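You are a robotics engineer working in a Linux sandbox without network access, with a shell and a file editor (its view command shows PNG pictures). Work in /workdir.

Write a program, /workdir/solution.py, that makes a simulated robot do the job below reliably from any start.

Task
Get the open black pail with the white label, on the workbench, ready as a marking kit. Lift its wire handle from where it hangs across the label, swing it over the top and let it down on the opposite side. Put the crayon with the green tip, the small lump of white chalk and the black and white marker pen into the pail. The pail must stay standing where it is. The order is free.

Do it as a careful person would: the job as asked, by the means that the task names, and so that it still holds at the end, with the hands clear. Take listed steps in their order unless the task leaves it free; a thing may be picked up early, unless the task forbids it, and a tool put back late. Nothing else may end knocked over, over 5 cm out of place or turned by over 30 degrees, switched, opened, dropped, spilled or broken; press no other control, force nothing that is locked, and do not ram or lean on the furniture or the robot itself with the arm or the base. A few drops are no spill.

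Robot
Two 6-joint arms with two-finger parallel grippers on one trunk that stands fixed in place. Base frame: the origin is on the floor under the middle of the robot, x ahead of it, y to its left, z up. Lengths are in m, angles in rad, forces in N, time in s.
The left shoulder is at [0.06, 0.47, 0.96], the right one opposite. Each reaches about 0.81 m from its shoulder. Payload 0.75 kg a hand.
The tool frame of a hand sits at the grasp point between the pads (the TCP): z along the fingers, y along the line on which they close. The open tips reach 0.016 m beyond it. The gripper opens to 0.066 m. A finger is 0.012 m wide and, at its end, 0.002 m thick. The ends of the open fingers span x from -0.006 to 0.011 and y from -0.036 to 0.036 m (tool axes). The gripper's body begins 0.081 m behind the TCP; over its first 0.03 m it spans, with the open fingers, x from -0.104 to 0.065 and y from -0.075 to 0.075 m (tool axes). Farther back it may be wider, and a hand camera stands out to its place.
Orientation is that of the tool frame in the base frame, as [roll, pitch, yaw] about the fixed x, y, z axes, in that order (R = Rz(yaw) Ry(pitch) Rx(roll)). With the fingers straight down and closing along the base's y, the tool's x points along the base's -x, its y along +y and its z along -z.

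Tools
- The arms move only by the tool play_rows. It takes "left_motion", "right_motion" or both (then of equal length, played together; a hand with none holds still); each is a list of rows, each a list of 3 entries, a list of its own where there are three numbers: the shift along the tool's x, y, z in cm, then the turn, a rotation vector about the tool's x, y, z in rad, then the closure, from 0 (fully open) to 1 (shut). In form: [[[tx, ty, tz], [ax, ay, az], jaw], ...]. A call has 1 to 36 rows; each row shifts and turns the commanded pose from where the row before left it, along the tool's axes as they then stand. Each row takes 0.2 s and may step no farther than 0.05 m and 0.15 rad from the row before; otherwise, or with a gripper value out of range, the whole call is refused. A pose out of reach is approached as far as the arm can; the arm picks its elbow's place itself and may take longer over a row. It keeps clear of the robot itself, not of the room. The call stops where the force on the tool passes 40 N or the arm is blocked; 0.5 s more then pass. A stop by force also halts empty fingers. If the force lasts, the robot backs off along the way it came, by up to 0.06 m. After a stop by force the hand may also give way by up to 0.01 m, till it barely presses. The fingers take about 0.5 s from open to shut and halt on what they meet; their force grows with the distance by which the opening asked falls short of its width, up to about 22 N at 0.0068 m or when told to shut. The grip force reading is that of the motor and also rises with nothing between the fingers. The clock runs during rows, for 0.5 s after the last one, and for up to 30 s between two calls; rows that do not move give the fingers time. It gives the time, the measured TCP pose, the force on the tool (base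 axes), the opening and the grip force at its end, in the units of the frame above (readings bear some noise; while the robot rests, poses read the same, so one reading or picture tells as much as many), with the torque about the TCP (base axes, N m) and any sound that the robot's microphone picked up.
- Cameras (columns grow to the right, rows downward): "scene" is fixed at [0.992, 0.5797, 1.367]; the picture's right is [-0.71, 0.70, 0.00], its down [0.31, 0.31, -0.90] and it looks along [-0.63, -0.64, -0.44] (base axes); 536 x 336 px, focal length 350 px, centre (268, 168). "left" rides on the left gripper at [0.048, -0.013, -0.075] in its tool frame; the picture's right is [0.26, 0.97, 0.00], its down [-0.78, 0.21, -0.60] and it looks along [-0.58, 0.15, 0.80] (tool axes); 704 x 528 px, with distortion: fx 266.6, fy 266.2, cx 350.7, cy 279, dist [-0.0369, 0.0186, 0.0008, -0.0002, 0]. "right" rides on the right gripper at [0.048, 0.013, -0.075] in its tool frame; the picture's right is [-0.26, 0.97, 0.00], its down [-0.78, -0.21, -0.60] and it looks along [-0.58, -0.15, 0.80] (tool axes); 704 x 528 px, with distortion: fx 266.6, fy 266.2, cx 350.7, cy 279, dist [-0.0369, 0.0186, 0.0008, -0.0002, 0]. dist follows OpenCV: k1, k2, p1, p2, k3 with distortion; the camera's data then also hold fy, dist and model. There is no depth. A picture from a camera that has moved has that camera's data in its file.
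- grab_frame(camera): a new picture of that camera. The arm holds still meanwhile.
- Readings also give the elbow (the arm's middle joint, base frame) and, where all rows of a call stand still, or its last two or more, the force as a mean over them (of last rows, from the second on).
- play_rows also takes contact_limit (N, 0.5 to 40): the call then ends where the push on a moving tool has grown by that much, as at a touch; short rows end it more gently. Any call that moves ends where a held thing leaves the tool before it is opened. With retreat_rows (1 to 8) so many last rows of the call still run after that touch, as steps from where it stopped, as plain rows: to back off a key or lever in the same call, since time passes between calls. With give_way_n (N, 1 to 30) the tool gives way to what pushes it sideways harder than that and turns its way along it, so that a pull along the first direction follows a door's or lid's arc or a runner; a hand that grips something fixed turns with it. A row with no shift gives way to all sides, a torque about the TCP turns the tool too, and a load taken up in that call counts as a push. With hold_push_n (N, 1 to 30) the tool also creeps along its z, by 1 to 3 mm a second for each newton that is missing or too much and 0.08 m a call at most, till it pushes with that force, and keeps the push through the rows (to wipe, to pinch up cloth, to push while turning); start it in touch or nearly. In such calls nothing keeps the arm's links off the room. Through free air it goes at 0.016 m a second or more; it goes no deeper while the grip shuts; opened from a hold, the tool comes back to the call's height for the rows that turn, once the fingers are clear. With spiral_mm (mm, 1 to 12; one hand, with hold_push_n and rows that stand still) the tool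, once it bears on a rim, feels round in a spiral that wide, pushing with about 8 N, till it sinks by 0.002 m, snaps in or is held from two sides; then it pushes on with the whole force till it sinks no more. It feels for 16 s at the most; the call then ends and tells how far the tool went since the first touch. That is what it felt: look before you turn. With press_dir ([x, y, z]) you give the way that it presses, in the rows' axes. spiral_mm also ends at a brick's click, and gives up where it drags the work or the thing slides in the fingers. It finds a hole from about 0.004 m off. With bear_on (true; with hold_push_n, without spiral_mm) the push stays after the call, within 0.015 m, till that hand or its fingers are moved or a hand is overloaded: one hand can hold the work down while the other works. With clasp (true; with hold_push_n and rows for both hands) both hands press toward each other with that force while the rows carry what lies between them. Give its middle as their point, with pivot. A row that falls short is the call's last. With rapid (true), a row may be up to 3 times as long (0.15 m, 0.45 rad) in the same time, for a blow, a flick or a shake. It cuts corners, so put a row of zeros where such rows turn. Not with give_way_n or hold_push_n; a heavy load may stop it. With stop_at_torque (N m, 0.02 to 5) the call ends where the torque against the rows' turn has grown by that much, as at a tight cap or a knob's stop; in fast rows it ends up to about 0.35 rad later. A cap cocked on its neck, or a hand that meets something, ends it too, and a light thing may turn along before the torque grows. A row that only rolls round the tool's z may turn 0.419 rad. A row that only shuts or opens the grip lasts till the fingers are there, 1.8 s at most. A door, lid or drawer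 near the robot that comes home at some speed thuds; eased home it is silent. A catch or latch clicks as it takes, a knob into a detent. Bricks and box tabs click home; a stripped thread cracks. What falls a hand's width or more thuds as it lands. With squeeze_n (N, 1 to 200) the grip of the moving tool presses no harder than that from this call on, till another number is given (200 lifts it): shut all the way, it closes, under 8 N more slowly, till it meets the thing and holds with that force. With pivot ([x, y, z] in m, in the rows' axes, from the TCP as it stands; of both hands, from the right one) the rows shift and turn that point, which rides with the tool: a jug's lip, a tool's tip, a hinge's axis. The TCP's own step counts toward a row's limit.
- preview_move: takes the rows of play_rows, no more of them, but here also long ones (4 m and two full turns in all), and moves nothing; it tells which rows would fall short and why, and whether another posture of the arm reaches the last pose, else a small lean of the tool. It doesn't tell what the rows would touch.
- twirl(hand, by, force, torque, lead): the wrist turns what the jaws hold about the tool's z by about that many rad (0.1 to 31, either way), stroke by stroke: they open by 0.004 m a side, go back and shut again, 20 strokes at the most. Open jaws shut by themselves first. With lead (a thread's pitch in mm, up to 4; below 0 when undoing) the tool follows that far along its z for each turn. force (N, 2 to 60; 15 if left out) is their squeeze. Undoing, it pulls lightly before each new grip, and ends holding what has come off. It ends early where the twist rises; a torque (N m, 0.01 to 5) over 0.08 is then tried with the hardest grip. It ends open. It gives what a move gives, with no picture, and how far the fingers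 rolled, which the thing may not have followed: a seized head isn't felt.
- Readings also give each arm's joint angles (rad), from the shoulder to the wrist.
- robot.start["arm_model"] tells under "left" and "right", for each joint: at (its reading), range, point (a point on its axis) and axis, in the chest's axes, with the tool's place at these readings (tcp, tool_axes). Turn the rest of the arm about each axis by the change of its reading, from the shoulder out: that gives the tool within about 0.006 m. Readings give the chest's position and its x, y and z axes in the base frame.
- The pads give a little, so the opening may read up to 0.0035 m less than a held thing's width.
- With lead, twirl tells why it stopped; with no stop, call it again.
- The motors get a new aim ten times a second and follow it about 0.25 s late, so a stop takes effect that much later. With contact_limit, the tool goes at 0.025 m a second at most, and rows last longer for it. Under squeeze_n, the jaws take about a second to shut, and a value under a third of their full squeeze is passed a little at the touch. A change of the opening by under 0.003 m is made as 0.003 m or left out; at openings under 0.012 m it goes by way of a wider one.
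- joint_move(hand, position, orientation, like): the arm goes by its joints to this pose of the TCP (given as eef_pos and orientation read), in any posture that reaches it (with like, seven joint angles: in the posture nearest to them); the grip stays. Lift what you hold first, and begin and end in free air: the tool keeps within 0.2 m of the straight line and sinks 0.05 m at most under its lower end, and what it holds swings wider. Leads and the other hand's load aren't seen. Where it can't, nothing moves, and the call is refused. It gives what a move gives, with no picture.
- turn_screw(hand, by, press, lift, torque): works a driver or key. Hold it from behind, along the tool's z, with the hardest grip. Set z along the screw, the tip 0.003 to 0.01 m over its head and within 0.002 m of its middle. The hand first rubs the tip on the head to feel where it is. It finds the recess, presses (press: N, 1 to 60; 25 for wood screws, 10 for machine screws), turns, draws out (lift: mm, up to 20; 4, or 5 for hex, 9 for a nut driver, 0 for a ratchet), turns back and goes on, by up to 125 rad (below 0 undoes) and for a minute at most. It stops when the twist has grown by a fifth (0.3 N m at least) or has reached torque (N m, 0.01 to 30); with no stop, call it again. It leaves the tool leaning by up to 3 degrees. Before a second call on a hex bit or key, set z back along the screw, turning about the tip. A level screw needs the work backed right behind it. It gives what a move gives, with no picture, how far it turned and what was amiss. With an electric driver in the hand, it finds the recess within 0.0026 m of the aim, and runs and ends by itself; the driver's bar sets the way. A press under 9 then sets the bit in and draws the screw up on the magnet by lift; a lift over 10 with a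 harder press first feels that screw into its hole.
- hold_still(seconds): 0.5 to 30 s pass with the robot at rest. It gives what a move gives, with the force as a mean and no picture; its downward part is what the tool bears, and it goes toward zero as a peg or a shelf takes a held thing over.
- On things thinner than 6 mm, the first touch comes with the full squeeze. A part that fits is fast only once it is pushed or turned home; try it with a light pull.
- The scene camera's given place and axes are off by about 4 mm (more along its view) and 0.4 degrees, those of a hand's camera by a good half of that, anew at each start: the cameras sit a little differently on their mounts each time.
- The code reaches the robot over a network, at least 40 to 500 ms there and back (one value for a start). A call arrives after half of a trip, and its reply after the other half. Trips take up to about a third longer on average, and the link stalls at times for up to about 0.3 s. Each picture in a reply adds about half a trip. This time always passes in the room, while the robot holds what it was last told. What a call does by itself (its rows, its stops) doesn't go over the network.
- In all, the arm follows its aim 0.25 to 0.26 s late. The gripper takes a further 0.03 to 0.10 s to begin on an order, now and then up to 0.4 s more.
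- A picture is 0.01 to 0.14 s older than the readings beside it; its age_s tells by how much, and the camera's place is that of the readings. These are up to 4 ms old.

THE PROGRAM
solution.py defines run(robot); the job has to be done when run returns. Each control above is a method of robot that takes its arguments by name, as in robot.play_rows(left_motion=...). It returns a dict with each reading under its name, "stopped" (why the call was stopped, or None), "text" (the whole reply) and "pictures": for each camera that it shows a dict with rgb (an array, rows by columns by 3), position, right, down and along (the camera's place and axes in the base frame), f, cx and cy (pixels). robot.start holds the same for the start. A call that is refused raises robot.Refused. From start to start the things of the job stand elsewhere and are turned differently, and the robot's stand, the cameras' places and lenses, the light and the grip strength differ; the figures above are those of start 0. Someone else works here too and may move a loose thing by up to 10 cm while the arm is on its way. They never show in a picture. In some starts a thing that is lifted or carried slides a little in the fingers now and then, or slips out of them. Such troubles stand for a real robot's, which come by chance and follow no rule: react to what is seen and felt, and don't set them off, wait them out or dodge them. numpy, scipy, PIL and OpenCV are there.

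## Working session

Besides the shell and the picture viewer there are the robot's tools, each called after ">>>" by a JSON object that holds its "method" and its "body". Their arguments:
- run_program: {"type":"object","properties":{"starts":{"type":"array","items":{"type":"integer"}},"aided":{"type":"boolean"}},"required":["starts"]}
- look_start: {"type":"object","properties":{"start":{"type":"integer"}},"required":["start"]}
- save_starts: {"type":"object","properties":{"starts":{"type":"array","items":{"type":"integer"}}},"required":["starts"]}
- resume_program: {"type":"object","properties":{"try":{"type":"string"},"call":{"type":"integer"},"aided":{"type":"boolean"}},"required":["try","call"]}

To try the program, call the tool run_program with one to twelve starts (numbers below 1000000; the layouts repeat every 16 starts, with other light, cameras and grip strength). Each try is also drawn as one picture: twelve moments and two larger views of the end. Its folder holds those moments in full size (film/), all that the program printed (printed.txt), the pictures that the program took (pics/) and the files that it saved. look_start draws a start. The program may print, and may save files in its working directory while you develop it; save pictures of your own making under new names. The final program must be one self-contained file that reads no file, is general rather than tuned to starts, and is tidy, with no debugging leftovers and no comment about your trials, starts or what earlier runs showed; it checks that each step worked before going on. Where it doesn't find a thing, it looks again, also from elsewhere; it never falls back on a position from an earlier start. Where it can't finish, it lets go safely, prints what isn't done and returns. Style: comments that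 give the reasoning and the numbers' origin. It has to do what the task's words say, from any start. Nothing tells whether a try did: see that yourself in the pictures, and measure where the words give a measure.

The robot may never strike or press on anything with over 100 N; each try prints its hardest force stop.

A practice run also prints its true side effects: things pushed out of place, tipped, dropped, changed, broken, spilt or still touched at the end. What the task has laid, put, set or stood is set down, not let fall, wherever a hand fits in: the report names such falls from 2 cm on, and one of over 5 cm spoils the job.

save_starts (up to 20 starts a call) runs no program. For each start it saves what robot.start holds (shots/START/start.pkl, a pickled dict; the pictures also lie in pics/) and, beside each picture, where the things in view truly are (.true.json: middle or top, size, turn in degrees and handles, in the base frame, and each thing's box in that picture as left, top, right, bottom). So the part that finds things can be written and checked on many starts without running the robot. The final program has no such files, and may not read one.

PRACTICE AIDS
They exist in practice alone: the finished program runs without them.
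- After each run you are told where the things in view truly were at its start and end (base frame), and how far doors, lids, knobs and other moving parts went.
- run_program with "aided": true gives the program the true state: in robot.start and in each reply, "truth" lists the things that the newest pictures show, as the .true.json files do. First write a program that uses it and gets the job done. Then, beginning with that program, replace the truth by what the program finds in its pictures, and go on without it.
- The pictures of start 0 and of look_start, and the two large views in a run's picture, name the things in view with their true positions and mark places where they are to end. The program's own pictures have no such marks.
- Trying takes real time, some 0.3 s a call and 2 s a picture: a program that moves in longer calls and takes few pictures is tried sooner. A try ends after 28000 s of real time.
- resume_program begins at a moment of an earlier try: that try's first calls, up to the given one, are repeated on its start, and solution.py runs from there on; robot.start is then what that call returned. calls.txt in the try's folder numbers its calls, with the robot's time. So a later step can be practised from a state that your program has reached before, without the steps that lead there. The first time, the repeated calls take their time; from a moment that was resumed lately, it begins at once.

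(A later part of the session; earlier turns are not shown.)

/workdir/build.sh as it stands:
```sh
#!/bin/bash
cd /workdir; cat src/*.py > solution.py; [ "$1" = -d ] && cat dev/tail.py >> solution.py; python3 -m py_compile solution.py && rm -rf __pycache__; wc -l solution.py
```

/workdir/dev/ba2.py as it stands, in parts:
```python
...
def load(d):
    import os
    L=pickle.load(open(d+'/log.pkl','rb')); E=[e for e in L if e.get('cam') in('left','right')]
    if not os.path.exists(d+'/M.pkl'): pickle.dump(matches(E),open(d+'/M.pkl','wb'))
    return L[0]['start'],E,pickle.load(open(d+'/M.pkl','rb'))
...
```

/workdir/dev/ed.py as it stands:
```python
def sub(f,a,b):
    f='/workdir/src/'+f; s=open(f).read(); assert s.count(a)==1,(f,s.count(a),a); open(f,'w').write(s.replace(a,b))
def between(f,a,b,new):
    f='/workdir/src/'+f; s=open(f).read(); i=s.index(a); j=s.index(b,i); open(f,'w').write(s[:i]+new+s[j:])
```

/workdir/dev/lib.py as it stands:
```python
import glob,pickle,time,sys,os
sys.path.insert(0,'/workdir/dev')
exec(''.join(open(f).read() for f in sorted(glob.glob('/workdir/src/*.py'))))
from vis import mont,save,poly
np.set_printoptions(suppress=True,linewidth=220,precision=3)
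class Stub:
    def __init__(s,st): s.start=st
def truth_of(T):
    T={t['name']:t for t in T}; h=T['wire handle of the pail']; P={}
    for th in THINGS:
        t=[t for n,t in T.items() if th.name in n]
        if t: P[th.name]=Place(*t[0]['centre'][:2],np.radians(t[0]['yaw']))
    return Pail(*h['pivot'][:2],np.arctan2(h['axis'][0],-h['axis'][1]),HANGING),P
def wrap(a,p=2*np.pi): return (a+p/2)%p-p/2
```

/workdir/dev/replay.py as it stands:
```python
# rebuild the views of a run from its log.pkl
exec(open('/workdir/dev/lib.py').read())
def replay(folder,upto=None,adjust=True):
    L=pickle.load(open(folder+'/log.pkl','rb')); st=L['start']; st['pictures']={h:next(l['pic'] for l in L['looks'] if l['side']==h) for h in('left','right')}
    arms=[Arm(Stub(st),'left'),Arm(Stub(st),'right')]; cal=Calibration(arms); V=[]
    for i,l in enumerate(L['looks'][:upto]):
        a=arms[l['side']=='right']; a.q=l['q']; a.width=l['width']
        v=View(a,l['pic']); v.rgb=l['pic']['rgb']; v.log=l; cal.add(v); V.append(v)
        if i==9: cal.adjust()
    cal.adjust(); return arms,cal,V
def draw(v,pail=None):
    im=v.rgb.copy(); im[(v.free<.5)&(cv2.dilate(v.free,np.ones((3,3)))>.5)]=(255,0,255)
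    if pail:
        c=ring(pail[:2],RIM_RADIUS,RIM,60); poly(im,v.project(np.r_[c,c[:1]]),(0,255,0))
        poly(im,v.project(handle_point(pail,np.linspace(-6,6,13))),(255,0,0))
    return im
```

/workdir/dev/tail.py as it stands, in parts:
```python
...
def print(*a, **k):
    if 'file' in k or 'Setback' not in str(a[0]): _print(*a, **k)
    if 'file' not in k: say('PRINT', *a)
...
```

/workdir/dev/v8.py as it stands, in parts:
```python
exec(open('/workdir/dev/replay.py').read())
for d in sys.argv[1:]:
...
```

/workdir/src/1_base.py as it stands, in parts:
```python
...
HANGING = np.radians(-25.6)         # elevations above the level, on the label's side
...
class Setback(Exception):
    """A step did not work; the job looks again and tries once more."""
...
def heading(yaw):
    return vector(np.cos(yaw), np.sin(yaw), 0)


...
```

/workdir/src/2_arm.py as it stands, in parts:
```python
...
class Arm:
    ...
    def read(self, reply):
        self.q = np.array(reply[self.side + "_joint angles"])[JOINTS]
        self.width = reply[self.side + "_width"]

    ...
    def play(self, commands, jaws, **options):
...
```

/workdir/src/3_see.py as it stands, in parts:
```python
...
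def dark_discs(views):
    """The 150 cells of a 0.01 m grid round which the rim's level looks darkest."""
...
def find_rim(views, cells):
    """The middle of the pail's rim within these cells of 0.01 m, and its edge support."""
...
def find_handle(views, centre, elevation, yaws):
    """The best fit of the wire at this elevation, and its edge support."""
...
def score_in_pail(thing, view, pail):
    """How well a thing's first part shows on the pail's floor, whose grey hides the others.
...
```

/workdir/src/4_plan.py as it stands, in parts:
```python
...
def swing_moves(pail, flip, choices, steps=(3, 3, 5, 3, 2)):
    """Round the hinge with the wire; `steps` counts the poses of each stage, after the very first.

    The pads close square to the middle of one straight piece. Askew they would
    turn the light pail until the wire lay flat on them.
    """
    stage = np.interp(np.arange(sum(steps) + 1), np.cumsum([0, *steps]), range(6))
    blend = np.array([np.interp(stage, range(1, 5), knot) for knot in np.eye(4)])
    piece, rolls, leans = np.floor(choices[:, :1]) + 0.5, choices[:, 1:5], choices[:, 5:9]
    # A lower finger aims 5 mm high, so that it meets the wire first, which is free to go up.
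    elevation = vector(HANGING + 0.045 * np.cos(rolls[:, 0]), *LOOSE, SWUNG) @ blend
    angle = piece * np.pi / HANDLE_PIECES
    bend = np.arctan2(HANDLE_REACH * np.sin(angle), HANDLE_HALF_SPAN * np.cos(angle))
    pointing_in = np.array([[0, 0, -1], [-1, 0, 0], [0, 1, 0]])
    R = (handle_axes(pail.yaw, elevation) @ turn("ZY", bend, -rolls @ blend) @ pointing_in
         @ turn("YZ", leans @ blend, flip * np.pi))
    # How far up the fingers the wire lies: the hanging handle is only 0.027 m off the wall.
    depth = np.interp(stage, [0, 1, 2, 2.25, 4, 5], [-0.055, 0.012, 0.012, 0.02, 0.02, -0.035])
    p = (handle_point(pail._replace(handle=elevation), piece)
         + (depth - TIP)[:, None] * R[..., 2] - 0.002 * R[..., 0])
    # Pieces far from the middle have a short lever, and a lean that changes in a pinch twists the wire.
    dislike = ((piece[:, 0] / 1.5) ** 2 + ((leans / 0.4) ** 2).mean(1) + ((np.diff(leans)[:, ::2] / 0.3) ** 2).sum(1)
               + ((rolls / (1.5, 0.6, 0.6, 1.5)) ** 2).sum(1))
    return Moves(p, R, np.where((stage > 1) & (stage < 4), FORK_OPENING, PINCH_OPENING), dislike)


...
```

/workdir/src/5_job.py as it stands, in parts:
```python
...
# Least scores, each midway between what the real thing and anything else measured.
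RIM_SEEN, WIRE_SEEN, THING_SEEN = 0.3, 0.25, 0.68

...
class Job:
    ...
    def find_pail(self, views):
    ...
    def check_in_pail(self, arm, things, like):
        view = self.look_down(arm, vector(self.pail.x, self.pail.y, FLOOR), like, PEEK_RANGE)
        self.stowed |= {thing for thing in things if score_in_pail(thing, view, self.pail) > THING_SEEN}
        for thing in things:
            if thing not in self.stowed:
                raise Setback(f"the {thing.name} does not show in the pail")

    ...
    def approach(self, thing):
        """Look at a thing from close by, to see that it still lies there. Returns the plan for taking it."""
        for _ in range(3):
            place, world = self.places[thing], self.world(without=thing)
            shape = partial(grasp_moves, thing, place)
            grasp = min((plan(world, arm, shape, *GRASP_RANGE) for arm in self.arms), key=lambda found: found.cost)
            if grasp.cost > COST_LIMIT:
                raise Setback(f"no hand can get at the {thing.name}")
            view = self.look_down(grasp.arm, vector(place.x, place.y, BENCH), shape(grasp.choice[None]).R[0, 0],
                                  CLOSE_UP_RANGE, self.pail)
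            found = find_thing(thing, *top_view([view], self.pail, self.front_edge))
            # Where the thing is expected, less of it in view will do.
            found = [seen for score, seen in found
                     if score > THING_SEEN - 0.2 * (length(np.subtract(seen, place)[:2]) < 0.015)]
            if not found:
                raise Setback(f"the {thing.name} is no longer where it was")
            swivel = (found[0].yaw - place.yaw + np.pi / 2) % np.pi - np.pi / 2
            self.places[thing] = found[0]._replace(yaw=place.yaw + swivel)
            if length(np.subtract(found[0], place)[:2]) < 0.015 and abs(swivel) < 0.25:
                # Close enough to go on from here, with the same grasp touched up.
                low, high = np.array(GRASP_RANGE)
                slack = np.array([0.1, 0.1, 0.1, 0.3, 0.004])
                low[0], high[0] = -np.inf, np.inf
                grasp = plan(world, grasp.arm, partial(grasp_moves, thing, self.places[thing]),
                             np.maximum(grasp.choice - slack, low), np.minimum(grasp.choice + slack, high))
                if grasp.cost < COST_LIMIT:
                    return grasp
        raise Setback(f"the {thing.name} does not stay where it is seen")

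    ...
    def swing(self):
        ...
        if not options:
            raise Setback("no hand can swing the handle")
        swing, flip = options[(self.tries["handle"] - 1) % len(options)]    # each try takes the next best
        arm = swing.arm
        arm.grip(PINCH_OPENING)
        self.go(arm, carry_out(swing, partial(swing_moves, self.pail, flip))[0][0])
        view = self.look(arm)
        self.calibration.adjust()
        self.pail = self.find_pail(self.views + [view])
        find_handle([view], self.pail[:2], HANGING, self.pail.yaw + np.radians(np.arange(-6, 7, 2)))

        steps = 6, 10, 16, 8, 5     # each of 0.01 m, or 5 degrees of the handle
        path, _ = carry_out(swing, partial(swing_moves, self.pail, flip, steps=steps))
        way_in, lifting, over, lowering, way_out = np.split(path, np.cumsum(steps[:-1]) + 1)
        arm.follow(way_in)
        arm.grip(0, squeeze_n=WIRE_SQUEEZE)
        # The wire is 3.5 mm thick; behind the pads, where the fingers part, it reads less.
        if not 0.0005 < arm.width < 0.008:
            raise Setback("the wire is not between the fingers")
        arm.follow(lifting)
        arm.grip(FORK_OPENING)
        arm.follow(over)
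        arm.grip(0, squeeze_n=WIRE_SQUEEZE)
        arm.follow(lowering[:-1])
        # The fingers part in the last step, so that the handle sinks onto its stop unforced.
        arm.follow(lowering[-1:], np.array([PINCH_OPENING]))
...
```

>>> {"method": "run_program", "body": {"starts": [1,15,7], "aided": true}}

```text
start 1: the program ran to its end; ended at 298 s after 207 calls; force stops 1, the hardest at 56 N; side effects: primer pail tipped; primer pail was pushed out of place; primer pail is still touched; pail bail is still touched; picture: runs/022_start1/film.png
truly, at the start (base frame, m): wire handle of the pail middle [0.387, 0.158, 0.919], turned to -0.0 degrees (shut 0.0, open 170.0); marking crayon middle [0.565, -0.264, 0.808], turned 78.0 degrees; primer pail middle [0.444, 0.131, 0.889], turned 1.0 degrees; lump of chalk middle [0.609, -0.062, 0.807], turned -75.0 degrees; marker pen middle [0.56, 0.377, 0.809], turned 110.0 degrees; vice jaw middle [0.385, -0.65, 0.87], slid to -0.0 (shut 0.0, open 0.08); vice screw bar middle [0.31, -0.65, 0.846], turned to -0.0 degrees (shut 0.0, open 200.0)
truly, at the end (base frame, m): wire handle of the pail middle [0.182, 0.222, 0.86], turned to 42.4 degrees (shut 0.0, open 170.0); marking crayon middle [0.565, -0.264, 0.808], turned 78.0 degrees; primer pail middle [0.279, 0.194, 0.837], turned 3.0 degrees; lump of chalk middle [0.609, -0.062, 0.807], turned -75.0 degrees; marker pen middle [0.56, 0.377, 0.809], turned 110.0 degrees; vice jaw middle [0.385, -0.65, 0.87], slid to -0.0 (shut 0.0, open 0.08); vice screw bar middle [0.31, -0.65, 0.846], turned to -0.0 degrees (shut 0.0, open 200.0); M8 nut middle [0.676, -0.037, 0.857], turned 4.0 degrees
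truly, parts that move: wire handle of the pail turns from 0 (shut) to 170 (open) degrees: -0 at the start, -0 to 170 on the way, 42.4 at the end; vice jaw slides from 0 (shut) to 80 (open) mm: -0 at the start, -0 to -0 on the way, -0 at the end; vice screw bar turns from 0 (shut) to 200 (open) degrees: -0 at the start, -0 to -0 on the way, -0 at the end; left bench drawer slides from 0 (shut) to 330 (open) mm: 0 at the start, 0 to 0 on the way, 0 at the end; right bench drawer slides from 0 (shut) to 330 (open) mm: 0 at the start, 0 to 0 on the way, 0 at the end

start 15: the program ran to its end; ended at 396 s after 220 calls; force stops 0; side effects: primer pail was pushed out of place; picture: runs/022_start15/film.png
truly, at the start (base frame, m): wire handle of the pail middle [0.47, 0.1, 0.919], turned to -0.0 degrees (shut 0.0, open 170.0); marking crayon middle [0.554, -0.215, 0.808], turned -168.0 degrees; primer pail middle [0.528, 0.076, 0.889], turned 4.0 degrees; lump of chalk middle [0.5, -0.319, 0.807], turned 57.0 degrees; marker pen middle [0.558, 0.2, 0.809], turned -171.0 degrees
truly, at the end (base frame, m): wire handle of the pail middle [0.417, 0.056, 0.919], turned to -0.0 degrees (shut 0.0, open 170.0); marking crayon middle [0.554, -0.215, 0.808], turned -168.0 degrees; primer pail middle [0.48, 0.051, 0.889], turned 22.0 degrees; marker pen middle [0.558, 0.2, 0.809], turned -171.0 degrees; right bench drawer middle [0.533, -0.17, 0.686], slid to 0.0 (shut 0.0, open 0.33); short strap of the bolted bracket middle [0.741, -0.081, 0.826], turned 4.0 degrees; long strap of the bolted bracket middle [0.747, -0.073, 0.832], turned 4.0 degrees; short strap of the nutless bracket middle [0.743, 0.121, 0.826], turned -6.0 degrees
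truly, parts that move: wire handle of the pail turns from 0 (shut) to 170 (open) degrees: -0 at the start, -0 to 170 on the way, -0 at the end; vice jaw slides from 0 (shut) to 80 (open) mm: -0 at the start, -0 to -0 on the way, -0 at the end; vice screw bar turns from 0 (shut) to 200 (open) degrees: -0 at the start, -0 to -0 on the way, -0 at the end; left bench drawer slides from 0 (shut) to 330 (open) mm: 0 at the start, 0 to 0 on the way, 0 at the end; right bench drawer slides from 0 (shut) to 330 (open) mm: 0 at the start, 0 to 0 on the way, 0 at the end

start 7: the program ran to its end; ended at 381 s after 220 calls; force stops 0; side effects: primer pail was pushed out of place; picture: runs/022_start7/film.png
truly, at the start (base frame, m): wire handle of the pail middle [0.475, 0.054, 0.919], turned to -0.0 degrees (shut 0.0, open 170.0); marking crayon middle [0.446, -0.265, 0.808], turned -99.0 degrees; primer pail middle [0.446, -0.002, 0.889], turned -91.0 degrees; lump of chalk middle [0.506, -0.173, 0.807], turned 5.0 degrees; marker pen middle [0.548, 0.428, 0.809], turned 115.0 degrees
truly, at the end (base frame, m): wire handle of the pail middle [0.458, 0.112, 0.919], turned to -0.0 degrees (shut 0.0, open 170.0); marking crayon middle [0.446, -0.265, 0.808], turned -99.0 degrees; primer pail middle [0.446, 0.051, 0.889], turned -75.0 degrees; lump of chalk middle [0.506, -0.173, 0.807], turned 5.0 degrees; marker pen middle [0.548, 0.428, 0.809], turned 115.0 degrees; short strap of the nutless bracket middle [0.693, 0.171, 0.826], turned -6.0 degrees; long strap of the nutless bracket middle [0.7, 0.178, 0.832], turned -6.0 degrees; nutless bracket middle [0.701, 0.174, 0.832], turned -6.0 degrees; short strap of the three-nut bracket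 middle [0.691, 0.379, 0.826], turned 8.0 degrees; M8 nut middle [0.642, -0.007, 0.826], turned 4.0 degrees; three-nut bracket middle [0.698, 0.384, 0.832], turned 8.0 degrees; M8 nut middle [0.626, -0.037, 0.857], turned 4.0 degrees; left bench drawer middle [0.483, 0.43, 0.686], slid to 0.0 (shut 0.0, open 0.33); vice jaw middle [0.335, -0.65, 0.87], slid to -0.0 (shut 0.0, open 0.08); long strap of the bolted bracket middle [0.697, -0.023, 0.832], turned 4.0 degrees; bolted bracket middle [0.699, -0.026, 0.832], turned 4.0 degrees
truly, parts that move: wire handle of the pail turns from 0 (shut) to 170 (open) degrees: -0 at the start, -0 to 170 on the way, -0 at the end; vice jaw slides from 0 (shut) to 80 (open) mm: -0 at the start, -0 to -0 on the way, -0 at the end; vice screw bar turns from 0 (shut) to 200 (open) degrees: -0 at the start, -0 to -0 on the way, -0 at the end; left bench drawer slides from 0 (shut) to 330 (open) mm: 0 at the start, 0 to 0 on the way, 0 at the end; right bench drawer slides from 0 (shut) to 330 (open) mm: 0 at the start, 0 to 0 on the way, 0 at the end
```

```bash
cd /workdir; for d in runs/022_*; do echo == $d; grep -E "EXP|PRINT|STOP|FARM|heard" $d/out.txt | cut -c1-200; done
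```

```text
== runs/022_start1
   92 EXP fwd (0, 0) 1:0/3.6 47:3/3.6 130:3/10.4 163:-4/0.0 170:-6/26.0 total 7 mm -1 deg
  112 EXP rev (0, 0) 170:-9/0.6 135:-13/1.4 50:-13/10.4 9:-10/0.0 -0:-10/26.0 total 10 mm 1 deg
  131 EXP fwd (5, 0) 2:1/3.6 51:-1/3.6 132:-1/10.4 164:-2/0.0 170:-4/26.0 total 4 mm -1 deg
  151 EXP rev (5, 0) 169:-6/1.6 134:-10/1.2 50:-10/10.0 8:-9/0.0 -0:-9/26.0 total 9 mm 1 deg
  172 EXP fwd (-5, 0) -0:-2/3.6^2 46:-0/3.6 131:-0/10.4 164:-8/0.0 170:-8/26.0 total 9 mm -5 deg
  191 EXP rev (-5, 0) 169:-6/1.8 133:-8/1.2 50:-8/10.0 8:-8/0.0 -0:-8/26.0 total 8 mm 1 deg
  210 EXP fwd (0, 5) 1:1/3.8 46:4/3.8 126:4/9.6 161:-9/0.0 170:-9/26.0 total 9 mm -3 deg
  229 EXP rev (0, 5) 170:-8/1.6 132:-7/1.2 48:-7/10.0 7:-7/0.4 -0:-7/26.4 total 7 mm 1 deg
  248 EXP fwd (0, -5) 2:0/1.0 50:1/0.8 133:1/9.6 164:-1/0.0 170:-1/26.0 total 3 mm -1 deg
  264 STOP call 125 stopped in row 8 (left hand): the force on the tool passed its limit at 56 N (the readings
  272 EXP rev (0, -5) 169:-6/2.0 144:-25/1.8 44:-107/9.6 LOST 42:-111/20.0 total 131 mm 13 deg
  298 EXP fwd (5, 5) 42:-1/0.0 42:-1/0.0 42:-1/10.0 42:-1/0.0 42:-1/26.0 total 1 mm 0 deg
== runs/022_start15
  111 EXP fwd (0, 0) -0:0/0.7 50:0/0.4 133:0/10.4 163:2/0.0 170:2/25.9 total 2 mm 2 deg
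  136 EXP rev (0, 0) 166:-4/0.0 133:-5/0.0 47:-5/10.0 6:-6/0.0 -0:-6/25.9 total 6 mm 1 deg
  162 EXP fwd (5, 0) 4:0/0.0 51:-1/0.0 134:-1/10.0 163:3/0.0 170:3/25.9 total 3 mm 1 deg
  189 EXP rev (5, 0) 166:-3/0.0 133:-7/0.4 48:-7/10.0 8:-9/0.0 -0:-9/25.9 total 10 mm 0 deg
  215 EXP fwd (-5, 0) -0:0/0.7 47:2/0.7^1 134:2/10.7 164:-1/0.0^1 170:-2/25.9 total 4 mm 4 deg
  242 EXP rev (-5, 0) 168:-3/1.9 135:-10/0.0 47:-10/10.0 7:-12/0.0 -0:-10/25.9 total 11 mm 0 deg
  267 EXP fwd (0, 5) 1:0/3.3 49:-1/1.9 132:-1/9.6 161:-1/0.0^1 170:-2/25.9 total 2 mm 3 deg
  292 EXP rev (0, 5) 167:-4/0.0 133:-5/0.0 48:-5/10.0 6:-7/0.0 -0:-7/25.9 total 9 mm 1 deg
  318 EXP fwd (0, -5) 0:-0/0.0 52:1/0.0 136:1/10.0 165:2/0.0 170:2/25.9 total 3 mm 3 deg
  344 EXP rev (0, -5) 166:-4/0.0 133:-3/0.0 47:-3/10.0 7:-4/0.0 -0:-4/25.9 total 6 mm 2 deg
  370 EXP fwd (5, 5) 4:-1/1.5 52:-3/1.5 132:-3/10.4 162:-3/0.0 170:-3/25.9 total 3 mm 1 deg
  396 EXP rev (5, 5) 167:-5/0.0 133:-5/0.0 47:-5/10.0 7:-5/0.0 -0:-5/25.9 total 5 mm 1 deg
== runs/022_start7
  105 EXP fwd (0, 0) -0:0/3.4 50:1/3.8 131:1/9.1 163:-1/0.0 170:-2/25.8 total 4 mm 3 deg
  129 EXP rev (0, 0) 170:-4/3.0 132:-6/1.1 48:-5/10.3 7:-5/0.4 -0:-5/26.2 total 5 mm 1 deg
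  155 EXP fwd (5, 0) 5:1/1.1 52:-3/1.1 133:-3/10.3 164:-1/0.4 170:-1/26.2 total 1 mm 2 deg
  180 EXP rev (5, 0) 170:-4/3.4 132:-5/1.9 49:-4/9.5 7:-5/0.4 -0:-4/26.6 total 4 mm 0 deg
  205 EXP fwd (-5, 0) -0:-1/3.4 47:0/1.5 131:0/9.1 164:-4/0.0 170:-4/25.8 total 5 mm 4 deg
  230 EXP rev (-5, 0) 169:-4/2.3 130:-4/1.5 49:-3/9.1 7:-3/1.1 -0:-3/26.2 total 3 mm 1 deg
  255 EXP fwd (0, 5) 1:1/3.4 49:1/3.4 128:1/9.1 162:-5/0.0 170:-6/25.8 total 7 mm 3 deg
  280 EXP rev (0, 5) 170:-4/3.0 133:-9/1.5 50:-8/9.5 8:-7/0.0 -0:-7/25.8 total 7 mm 0 deg
  304 EXP fwd (0, -5) 2:1/0.0 50:-1/0.0 134:-1/9.9 163:4/0.0 170:4/25.8 total 4 mm 2 deg
  330 EXP rev (0, -5) 170:-5/2.7 134:-8/0.8 50:-8/9.9 8:-7/0.0 -0:-7/25.8 total 7 mm -0 deg
  355 EXP fwd (5, 5) 4:1/3.4 51:-1/3.4 129:-1/10.6 160:-1/0.0 170:-1/25.8 total 1 mm 2 deg
  380 EXP rev (5, 5) 170:-5/3.8 136:-13/3.4 50:-13/9.1 8:-13/0.0 -0:-13/25.8 total 13 mm -1 deg
```

View /workdir/runs/022_start1/film.png

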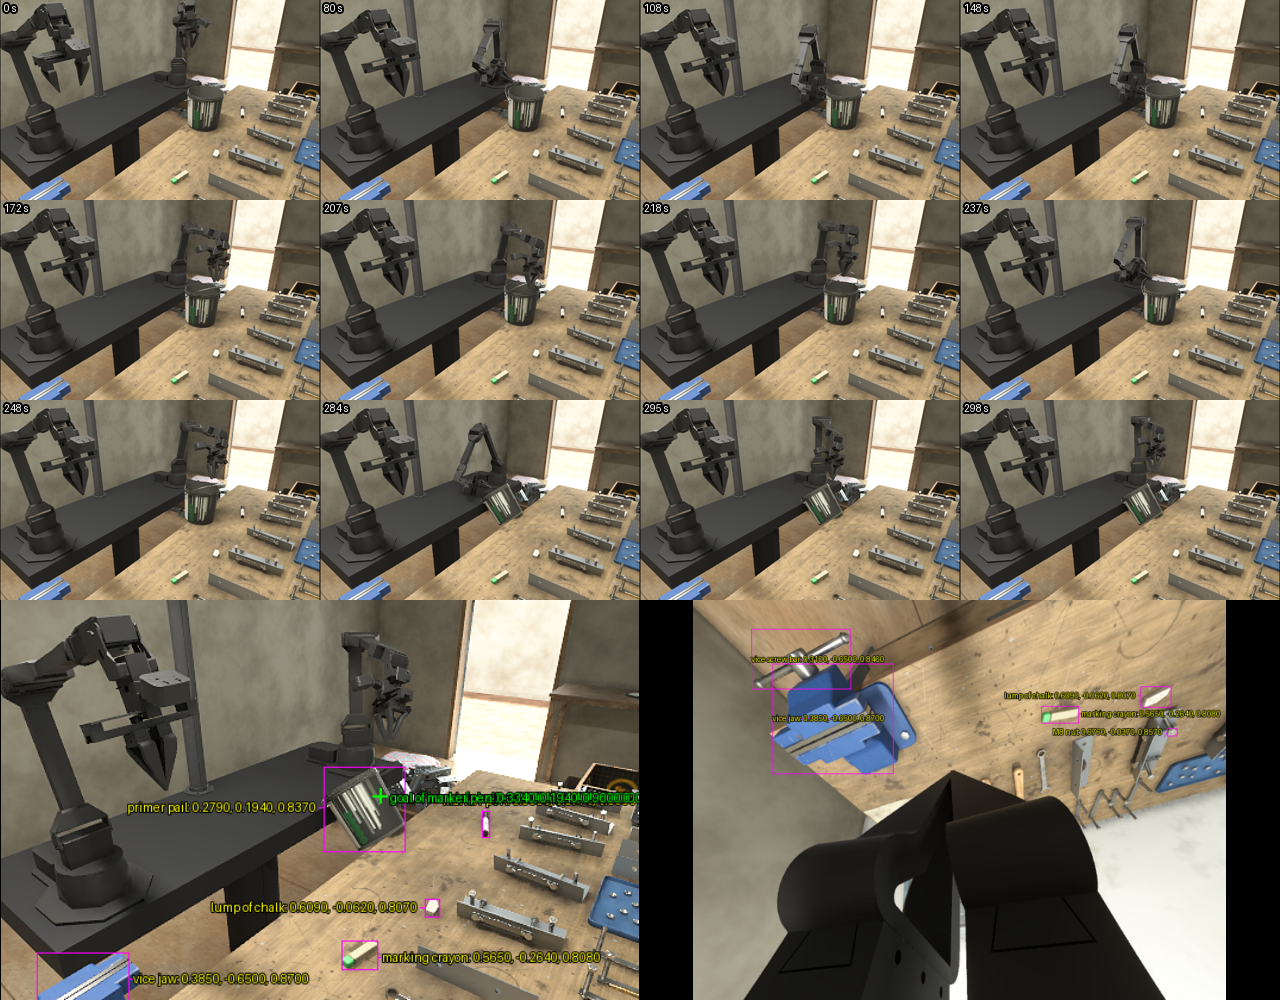

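```bash
cd /workdir
cat > /tmp/c.py <<'E'
exec(open('/workdir/dev/replay.py').read())
for d in sys.argv[1:]:
    L=pickle.load(open(d+'/log.pkl','rb')); idx=[i for i,l in enumerate(L['looks']) if l['caller'][-2]=='swing']
    if not idx: continue
    i=idx[0]; arms,cal,V=replay(d,i+1); S=V[i-10:i]; v=V[i]
    c,s=find_rim(S,dark_discs(S)); pail,s2=find_handle(S,c,HANGING,np.radians(np.arange(0,360,2)))
    yaws=pail.yaw+np.radians(np.arange(-6,7,2)); g=np.random.default_rng(0); out=[]
    for r in (0,.01,.02,.04,.08):
        sc=[]
        for a in np.arange(8 if r else 1)*np.pi/4:
            cc=np.array(pail[:2])+r*heading(a)[:2]; sc.append(find_handle([v],cc,HANGING,yaws)[1])
        out.append('%d: %.2f/%.2f'%(r*1e3,np.median(sc),max(sc)))
    cc,rs=find_rim([v],pail[:2]+np.mgrid[-11:12,-11:12].reshape(2,-1).T*.01)
    print(d,out,'rim %.2f'%rs,((cc-pail[:2])*1e3).round())
    cv2.imwrite('/tmp/h_%s.png'%d.split('start')[1],draw(v,pail)[...,::-1])
E
OMP_NUM_THREADS=1 python3 /tmp/c.py runs/018_start{0,1,4} > /tmp/a.txt 2>&1 & OMP_NUM_THREADS=1 python3 /tmp/c.py runs/018_start{7,8,9} > /tmp/b.txt 2>&1; wait; cat /tmp/a.txt /tmp/b.txt
python3 -c "
import cv2,numpy as np
I=[cv2.resize(cv2.imread('/tmp/h_%d.png'%i),None,fx=.62,fy=.62,interpolation=cv2.INTER_AREA) for i in (0,1,4,7,8,9)]
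cv2.imwrite('/workdir/m.png',np.vstack([np.hstack(I[:3]),np.hstack(I[3:])]))"
```

```text
runs/018_start0 ['0: 0.44/0.44', '10: 0.31/0.42', '20: 0.20/0.31', '40: 0.09/0.21', '80: 0.04/0.23'] rim 0.20 [38. 10.]
runs/018_start1 ['0: 0.45/0.45', '10: 0.34/0.44', '20: 0.28/0.39', '40: 0.13/0.30', '80: 0.07/0.31'] rim 0.18 [67. 16.]
runs/018_start4 ['0: 0.28/0.28', '10: 0.26/0.27', '20: 0.22/0.24', '40: 0.05/0.19', '80: 0.06/0.16'] rim 0.21 [88. 15.]
runs/018_start7 ['0: 0.33/0.33', '10: 0.31/0.35', '20: 0.21/0.24', '40: 0.09/0.15', '80: 0.03/0.11'] rim 0.39 [-1.  2.]
runs/018_start8 ['0: 0.39/0.39', '10: 0.28/0.42', '20: 0.24/0.44', '40: 0.08/0.45', '80: 0.05/0.41'] rim 0.24 [-86. -75.]
runs/018_start9 ['0: 0.36/0.36', '10: 0.25/0.34', '20: 0.22/0.30', '40: 0.20/0.29', '80: 0.10/0.27'] rim 0.24 [  4. -61.]
```

View /workdir/m.png

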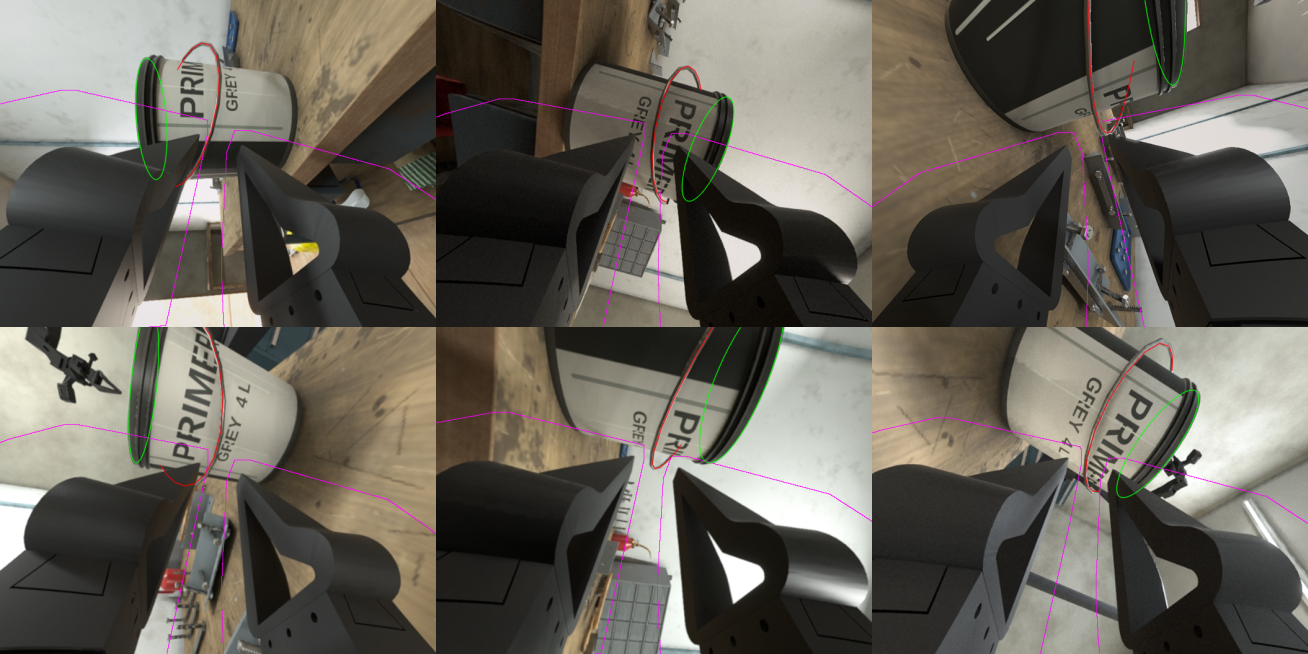

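```bash
cd /workdir; cat > /tmp/e.py <<'E'
import sys; sys.path.insert(0,'/workdir/dev')
from ed import *
sub('4_plan.py','''    # How far up the fingers the wire lies: the hanging handle is only 0.027 m off the wall.
    depth = np.interp(stage, [0, 1, 2, 2.25, 4, 5], [-0.055, 0.012, 0.012, 0.02, 0.02, -0.035])
''','''    # How far up the fingers the wire lies. It is taken in the middle of the pads, which
    # measured 0.016 m, and then goes behind them, where even shut fingers leave it some play.
    depth = np.interp(stage, [0, 1, 2, 2.25, 4, 5], [-0.055, 0.009, 0.009, 0.02, 0.02, -0.035])
''')
sub('5_job.py','''        self.pail = self.find_pail(self.views + [view])
        find_handle([view], self.pail[:2], HANGING, self.pail.yaw + np.radians(np.arange(-6, 7, 2)))
''','''        self.pail = self.find_pail(self.views + [view])
        if find_handle([view], self.pail[:2], HANGING, [self.pail.yaw])[1] < WIRE_SEEN / 2:     # the hand hides half
            raise Setback("the handle is no longer where it was")
''')
sub('5_job.py','''        # The wire is 3.5 mm thick; behind the pads, where the fingers part, it reads less.
''','''        # The wire measured 3.5 mm; at the pads' ends it reads less.
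''')
sub('5_job.py','RIM_SEEN, WIRE_SEEN, THING_SEEN = 0.3, 0.25, 0.68','RIM_SEEN, WIRE_SEEN, THING_SEEN, STOWED_SEEN = 0.3, 0.25, 0.75, 0.68')
sub('5_job.py','score_in_pail(thing, view, self.pail) > THING_SEEN','score_in_pail(thing, view, self.pail) > STOWED_SEEN')
sub('5_job.py','THING_SEEN - 0.2 * (','THING_SEEN - 0.25 * (')
E
python3 /tmp/e.py; ./build.sh -d
```

```text
1339 solution.py
```

>>> {"method": "run_program", "body": {"starts": [42,43,44,45,46,47,35,37,38,33,32,34], "aided": true}}

```text
start 42: the program ran to its end; ended at 478 s after 138 calls; force stops 0; side effects: none; picture: runs/023_start42/film.png
truly, at the start (base frame, m): wire handle of the pail middle [0.589, 0.044, 0.919], turned to -0.0 degrees (shut 0.0, open 170.0); marking crayon middle [0.482, -0.104, 0.808], turned -29.0 degrees; primer pail middle [0.54, 0.082, 0.889], turned 169.0 degrees; lump of chalk middle [0.477, -0.262, 0.807], turned -180.0 degrees; marker pen middle [0.551, 0.262, 0.809], turned -154.0 degrees
truly, at the end (base frame, m): wire handle of the pail middle [0.497, 0.118, 0.99], turned to 170.0 degrees (shut 0.0, open 170.0); primer pail middle [0.54, 0.082, 0.889], turned 167.0 degrees; vice jaw middle [0.385, -0.65, 0.87], slid to -0.0 (shut 0.0, open 0.08); vice screw bar middle [0.31, -0.65, 0.846], turned to -0.0 degrees (shut 0.0, open 200.0)
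truly, parts that move: wire handle of the pail turns from 0 (shut) to 170 (open) degrees: -0 at the start, -0 to 170 on the way, 170 at the end; vice jaw slides from 0 (shut) to 80 (open) mm: -0 at the start, -0 to -0 on the way, -0 at the end; vice screw bar turns from 0 (shut) to 200 (open) degrees: -0 at the start, -0 to -0 on the way, -0 at the end; left bench drawer slides from 0 (shut) to 330 (open) mm: 0 at the start, 0 to 0 on the way, 0 at the end; right bench drawer slides from 0 (shut) to 330 (open) mm: 0 at the start, 0 to 0 on the way, 0 at the end

start 43: the program ran to its end; ended at 436 s after 137 calls; force stops 0; side effects: none; picture: runs/023_start43/film.png
truly, at the start (base frame, m): wire handle of the pail middle [0.41, 0.027, 0.919], turned to -0.0 degrees (shut 0.0, open 170.0); marking crayon middle [0.449, -0.184, 0.808], turned 132.0 degrees; primer pail middle [0.466, -0.002, 0.889], turned 0.0 degrees; lump of chalk middle [0.469, -0.278, 0.807], turned -55.0 degrees; marker pen middle [0.526, 0.357, 0.809], turned 161.0 degrees
truly, at the end (base frame, m): wire handle of the pail middle [0.516, -0.029, 0.99], turned to 170.0 degrees (shut 0.0, open 170.0); primer pail middle [0.466, -0.003, 0.889], turned 0.0 degrees; vice jaw middle [0.385, -0.7, 0.87], slid to -0.0 (shut 0.0, open 0.08); vice screw bar middle [0.31, -0.7, 0.846], turned to -0.0 degrees (shut 0.0, open 200.0)
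truly, parts that move: wire handle of the pail turns from 0 (shut) to 170 (open) degrees: -0 at the start, -0 to 170 on the way, 170 at the end; vice jaw slides from 0 (shut) to 80 (open) mm: -0 at the start, -0 to -0 on the way, -0 at the end; vice screw bar turns from 0 (shut) to 200 (open) degrees: -0 at the start, -0 to -0 on the way, -0 at the end; left bench drawer slides from 0 (shut) to 330 (open) mm: 0 at the start, 0 to 0 on the way, 0 at the end; right bench drawer slides from 0 (shut) to 330 (open) mm: 0 at the start, 0 to 0 on the way, 0 at the end

start 44: the program did not end by itself; ended at 246 s after 99 calls; force stops 0; side effects: none; picture: runs/023_start44/film.png
truly, at the start (base frame, m): wire handle of the pail middle [0.372, 0.1, 0.919], turned to -0.0 degrees (shut 0.0, open 170.0); marking crayon middle [0.441, -0.292, 0.808], turned -61.0 degrees; primer pail middle [0.434, 0.093, 0.889], turned 20.0 degrees; lump of chalk middle [0.541, -0.081, 0.807], turned -22.0 degrees; marker pen middle [0.503, 0.323, 0.809], turned 162.0 degrees
truly, at the end (base frame, m): wire handle of the pail middle [0.372, 0.1, 0.919], turned to -0.0 degrees (shut 0.0, open 170.0); primer pail middle [0.434, 0.093, 0.889], turned 20.0 degrees; lump of chalk middle [0.534, 0.016, 0.807], turned -29.0 degrees; vice jaw middle [0.335, -0.7, 0.87], slid to -0.0 (shut 0.0, open 0.08); M8 nut middle [0.626, 0.317, 0.857], turned 8.0 degrees; vice screw bar middle [0.26, -0.7, 0.846], turned to -0.0 degrees (shut 0.0, open 200.0); M8 nut middle [0.639, 0.349, 0.826], turned 8.0 degrees
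truly, parts that move: wire handle of the pail turns from 0 (shut) to 170 (open) degrees: -0 at the start, -0 to -0 on the way, -0 at the end; vice jaw slides from 0 (shut) to 80 (open) mm: -0 at the start, -0 to -0 on the way, -0 at the end; vice screw bar turns from 0 (shut) to 200 (open) degrees: -0 at the start, -0 to -0 on the way, -0 at the end; left bench drawer slides from 0 (shut) to 330 (open) mm: 0 at the start, 0 to 0 on the way, 0 at the end; right bench drawer slides from 0 (shut) to 330 (open) mm: 0 at the start, 0 to 0 on the way, 0 at the end

start 45: the simulator could not run this start; take another

start 46: the simulator could not run this start; take another

start 47: the program ran to its end; ended at 609 s after 178 calls; force stops 0; side effects: none; picture: runs/023_start47/film.png
truly, at the start (base frame, m): wire handle of the pail middle [0.47, 0.1, 0.919], turned to -0.0 degrees (shut 0.0, open 170.0); marking crayon middle [0.554, -0.215, 0.808], turned -168.0 degrees; primer pail middle [0.528, 0.076, 0.889], turned 4.0 degrees; lump of chalk middle [0.5, -0.319, 0.807], turned 57.0 degrees; marker pen middle [0.558, 0.2, 0.809], turned -171.0 degrees
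truly, at the end (base frame, m): wire handle of the pail middle [0.587, 0.051, 0.99], turned to 170.0 degrees (shut 0.0, open 170.0); primer pail middle [0.535, 0.071, 0.889], turned 5.0 degrees; vice jaw middle [0.385, -0.7, 0.87], slid to -0.0 (shut 0.0, open 0.08); vice screw bar middle [0.31, -0.7, 0.846], turned to -0.0 degrees (shut 0.0, open 200.0)
truly, parts that move: wire handle of the pail turns from 0 (shut) to 170 (open) degrees: -0 at the start, -0 to 170 on the way, 170 at the end; vice jaw slides from 0 (shut) to 80 (open) mm: -0 at the start, -0 to -0 on the way, -0 at the end; vice screw bar turns from 0 (shut) to 200 (open) degrees: -0 at the start, -0 to -0 on the way, -0 at the end; left bench drawer slides from 0 (shut) to 330 (open) mm: 0 at the start, 0 to 0 on the way, 0 at the end; right bench drawer slides from 0 (shut) to 330 (open) mm: 0 at the start, 0 to 0 on the way, 0 at the end

start 35: the program did not end by itself; ended at 160 s after 61 calls; force stops 0; side effects: none; picture: runs/023_start35/film.png
truly, at the start (base frame, m): wire handle of the pail middle [0.409, 0.036, 0.919], turned to -0.0 degrees (shut 0.0, open 170.0); marking crayon middle [0.578, -0.256, 0.808], turned -169.0 degrees; primer pail middle [0.457, -0.004, 0.889], turned -13.0 degrees; lump of chalk middle [0.595, -0.172, 0.807], turned -139.0 degrees; marker pen middle [0.58, 0.36, 0.809], turned 137.0 degrees
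truly, at the end (base frame, m): wire handle of the pail middle [0.409, 0.036, 0.919], turned to -0.0 degrees (shut 0.0, open 170.0); primer pail middle [0.457, -0.004, 0.889], turned -13.0 degrees; marker pen middle [0.58, 0.36, 0.809], turned 137.0 degrees; M8 nut middle [0.676, 0.367, 0.857], turned 8.0 degrees; M8 nut middle [0.689, 0.399, 0.826], turned 8.0 degrees; short strap of the three-nut bracket middle [0.741, 0.379, 0.826], turned 8.0 degrees; three-nut bracket middle [0.748, 0.384, 0.832], turned 8.0 degrees; long strap of the three-nut bracket middle [0.746, 0.387, 0.832], turned 8.0 degrees; M8 nut middle [0.784, 0.412, 0.826], turned 8.0 degrees; long strap of the nutless bracket middle [0.75, 0.178, 0.832], turned -6.0 degrees; short strap of the nutless bracket middle [0.743, 0.171, 0.826], turned -6.0 degrees; nutless bracket middle [0.751, 0.174, 0.832], turned -6.0 degrees; short strap of the bolted bracket middle [0.738, 0.541, 0.826], turned -7.0 degrees; bolted bracket middle [0.747, 0.544, 0.832], turned -7.0 degrees; long strap of the bolted bracket middle [0.745, 0.548, 0.832], turned -7.0 degrees; M8 nut middle [0.815, 0.529, 0.857], turned -7.0 degrees
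truly, parts that move: wire handle of the pail turns from 0 (shut) to 170 (open) degrees: -0 at the start, -0 to -0 on the way, -0 at the end; vice jaw slides from 0 (shut) to 80 (open) mm: -0 at the start, -0 to -0 on the way, -0 at the end; vice screw bar turns from 0 (shut) to 200 (open) degrees: -0 at the start, -0 to -0 on the way, -0 at the end; left bench drawer slides from 0 (shut) to 330 (open) mm: 0 at the start, 0 to 0 on the way, 0 at the end; right bench drawer slides from 0 (shut) to 330 (open) mm: 0 at the start, 0 to 0 on the way, 0 at the end

start 37: the program ran to its end; ended at 410 s after 136 calls; force stops 0; side effects: none; picture: runs/023_start37/film.png
truly, at the start (base frame, m): wire handle of the pail middle [0.388, 0.021, 0.919], turned to -0.0 degrees (shut 0.0, open 170.0); marking crayon middle [0.524, -0.307, 0.808], turned 162.0 degrees; primer pail middle [0.416, -0.035, 0.889], turned -36.0 degrees; lump of chalk middle [0.386, -0.301, 0.807], turned 169.0 degrees; marker pen middle [0.472, 0.318, 0.809], turned 92.0 degrees; M8 nut middle [0.622, 0.447, 0.857], turned -7.0 degrees
truly, at the end (base frame, m): wire handle of the pail middle [0.442, -0.085, 0.99], turned to 170.0 degrees (shut 0.0, open 170.0); primer pail middle [0.417, -0.034, 0.889], turned -36.0 degrees; vice jaw middle [0.335, -0.75, 0.87], slid to -0.0 (shut 0.0, open 0.08); vice screw bar middle [0.26, -0.75, 0.846], turned to -0.0 degrees (shut 0.0, open 200.0); M8 nut middle [0.626, 0.267, 0.857], turned 8.0 degrees
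truly, parts that move: wire handle of the pail turns from 0 (shut) to 170 (open) degrees: -0 at the start, -0 to 170 on the way, 170 at the end; vice jaw slides from 0 (shut) to 80 (open) mm: -0 at the start, -0 to -0 on the way, -0 at the end; vice screw bar turns from 0 (shut) to 200 (open) degrees: -0 at the start, -0 to -0 on the way, -0 at the end; left bench drawer slides from 0 (shut) to 330 (open) mm: 0 at the start, 0 to 0 on the way, 0 at the end; right bench drawer slides from 0 (shut) to 330 (open) mm: 0 at the start, 0 to 0 on the way, 0 at the end

start 38: the program ran to its end; ended at 466 s after 135 calls; force stops 0; side effects: none; picture: runs/023_start38/film.png
truly, at the start (base frame, m): wire handle of the pail middle [0.43, 0.102, 0.919], turned to -0.0 degrees (shut 0.0, open 170.0); marking crayon middle [0.471, -0.272, 0.808], turned -99.0 degrees; primer pail middle [0.393, 0.052, 0.889], turned -100.0 degrees; lump of chalk middle [0.307, -0.156, 0.807], turned -60.0 degrees; marker pen middle [0.369, 0.348, 0.809], turned -118.0 degrees; vice jaw middle [0.285, -0.7, 0.87], slid to -0.0 (shut 0.0, open 0.08); vice screw bar middle [0.21, -0.7, 0.846], turned to -0.0 degrees (shut 0.0, open 200.0)
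truly, at the end (base frame, m): wire handle of the pail middle [0.358, 0.004, 0.99], turned to 170.0 degrees (shut 0.0, open 170.0); primer pail middle [0.391, 0.05, 0.889], turned -99.0 degrees; M8 nut middle [0.572, 0.497, 0.857], turned -7.0 degrees; vice jaw middle [0.285, -0.7, 0.87], slid to -0.0 (shut 0.0, open 0.08); M8 nut middle [0.576, 0.317, 0.857], turned 8.0 degrees; M8 nut middle [0.576, 0.626, 0.857], turned 9.0 degrees; M8 nut middle [0.594, 0.524, 0.826], turned -7.0 degrees; M8 nut middle [0.589, 0.349, 0.826], turned 8.0 degrees; short strap of the bolted bracket middle [0.638, 0.491, 0.826], turned -7.0 degrees; bolted bracket middle [0.647, 0.494, 0.832], turned -7.0 degrees; long strap of the bolted bracket middle [0.645, 0.498, 0.832], turned -7.0 degrees; M8 nut middle [0.589, 0.658, 0.826], turned 9.0 degrees
truly, parts that move: wire handle of the pail turns from 0 (shut) to 170 (open) degrees: -0 at the start, -0 to 170 on the way, 170 at the end; vice jaw slides from 0 (shut) to 80 (open) mm: -0 at the start, -0 to -0 on the way, -0 at the end; vice screw bar turns from 0 (shut) to 200 (open) degrees: -0 at the start, -0 to -0 on the way, -0 at the end; left bench drawer slides from 0 (shut) to 330 (open) mm: 0 at the start, 0 to 0 on the way, 0 at the end; right bench drawer slides from 0 (shut) to 330 (open) mm: 0 at the start, 0 to 0 on the way, 0 at the end

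start 33: the program ran to its end; ended at 444 s after 135 calls; force stops 0; side effects: none; picture: runs/023_start33/film.png
truly, at the start (base frame, m): wire handle of the pail middle [0.387, 0.158, 0.919], turned to -0.0 degrees (shut 0.0, open 170.0); marking crayon middle [0.565, -0.264, 0.808], turned 78.0 degrees; primer pail middle [0.444, 0.131, 0.889], turned 1.0 degrees; marker pen middle [0.56, 0.377, 0.809], turned 110.0 degrees; vice jaw middle [0.385, -0.65, 0.87], slid to -0.0 (shut 0.0, open 0.08); vice screw bar middle [0.31, -0.65, 0.846], turned to -0.0 degrees (shut 0.0, open 200.0)
truly, at the end (base frame, m): wire handle of the pail middle [0.495, 0.111, 0.99], turned to 170.0 degrees (shut 0.0, open 170.0); primer pail middle [0.443, 0.133, 0.889], turned 4.0 degrees; marker pen middle [0.429, 0.119, 0.814], turned 136.0 degrees; vice jaw middle [0.385, -0.65, 0.87], slid to -0.0 (shut 0.0, open 0.08); vice screw bar middle [0.31, -0.65, 0.846], turned to -0.0 degrees (shut 0.0, open 200.0)
truly, parts that move: wire handle of the pail turns from 0 (shut) to 170 (open) degrees: -0 at the start, -0 to 170 on the way, 170 at the end; vice jaw slides from 0 (shut) to 80 (open) mm: -0 at the start, -0 to -0 on the way, -0 at the end; vice screw bar turns from 0 (shut) to 200 (open) degrees: -0 at the start, -0 to -0 on the way, -0 at the end; left bench drawer slides from 0 (shut) to 330 (open) mm: 0 at the start, 0 to 0 on the way, 0 at the end; right bench drawer slides from 0 (shut) to 330 (open) mm: 0 at the start, 0 to 0 on the way, 0 at the end

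start 32: the program did not end by itself; ended at 200 s after 79 calls; force stops 0; side effects: none; picture: runs/023_start32/film.png
truly, at the start (base frame, m): wire handle of the pail middle [0.494, 0.018, 0.919], turned to -0.0 degrees (shut 0.0, open 170.0); marking crayon middle [0.663, -0.221, 0.808], turned 81.0 degrees; primer pail middle [0.522, 0.074, 0.889], turned 90.0 degrees; lump of chalk middle [0.461, -0.313, 0.807], turned -55.0 degrees; marker pen middle [0.478, 0.253, 0.809], turned 131.0 degrees
truly, at the end (base frame, m): wire handle of the pail middle [0.494, 0.018, 0.919], turned to -0.0 degrees (shut 0.0, open 170.0); primer pail middle [0.522, 0.074, 0.889], turned 90.0 degrees; vice jaw middle [0.435, -0.7, 0.87], slid to -0.0 (shut 0.0, open 0.08); vice screw bar middle [0.36, -0.7, 0.846], turned to -0.0 degrees (shut 0.0, open 200.0)
truly, parts that move: wire handle of the pail turns from 0 (shut) to 170 (open) degrees: -0 at the start, -0 to -0 on the way, -0 at the end; vice jaw slides from 0 (shut) to 80 (open) mm: -0 at the start, -0 to -0 on the way, -0 at the end; vice screw bar turns from 0 (shut) to 200 (open) degrees: -0 at the start, -0 to -0 on the way, -0 at the end; left bench drawer slides from 0 (shut) to 330 (open) mm: 0 at the start, 0 to 0 on the way, 0 at the end; right bench drawer slides from 0 (shut) to 330 (open) mm: 0 at the start, 0 to 0 on the way, 0 at the end

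start 34: the program ran to its end; ended at 453 s after 135 calls; force stops 0; side effects: none; picture: runs/023_start34/film.png
truly, at the start (base frame, m): wire handle of the pail middle [0.412, 0.022, 0.919], turned to -0.0 degrees (shut 0.0, open 170.0); marking crayon middle [0.532, -0.122, 0.808], turned 1.0 degrees; primer pail middle [0.47, 0.045, 0.889], turned 48.0 degrees; lump of chalk middle [0.504, -0.181, 0.807], turned -137.0 degrees; marker pen middle [0.54, 0.29, 0.809], turned 8.0 degrees
truly, at the end (base frame, m): wire handle of the pail middle [0.524, 0.064, 0.99], turned to 170.0 degrees (shut 0.0, open 170.0); primer pail middle [0.471, 0.045, 0.889], turned 47.0 degrees; marker pen middle [0.461, 0.037, 0.827], turned -38.0 degrees; vice jaw middle [0.385, -0.7, 0.87], slid to -0.0 (shut 0.0, open 0.08); vice screw bar middle [0.31, -0.7, 0.846], turned to -0.0 degrees (shut 0.0, open 200.0)
truly, parts that move: wire handle of the pail turns from 0 (shut) to 170 (open) degrees: -0 at the start, -0 to 170 on the way, 170 at the end; vice jaw slides from 0 (shut) to 80 (open) mm: -0 at the start, -0 to -0 on the way, -0 at the end; vice screw bar turns from 0 (shut) to 200 (open) degrees: -0 at the start, -0 to -0 on the way, -0 at the end; left bench drawer slides from 0 (shut) to 330 (open) mm: 0 at the start, 0 to 0 on the way, 0 at the end; right bench drawer slides from 0 (shut) to 330 (open) mm: 0 at the start, 0 to 0 on the way, 0 at the end
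```

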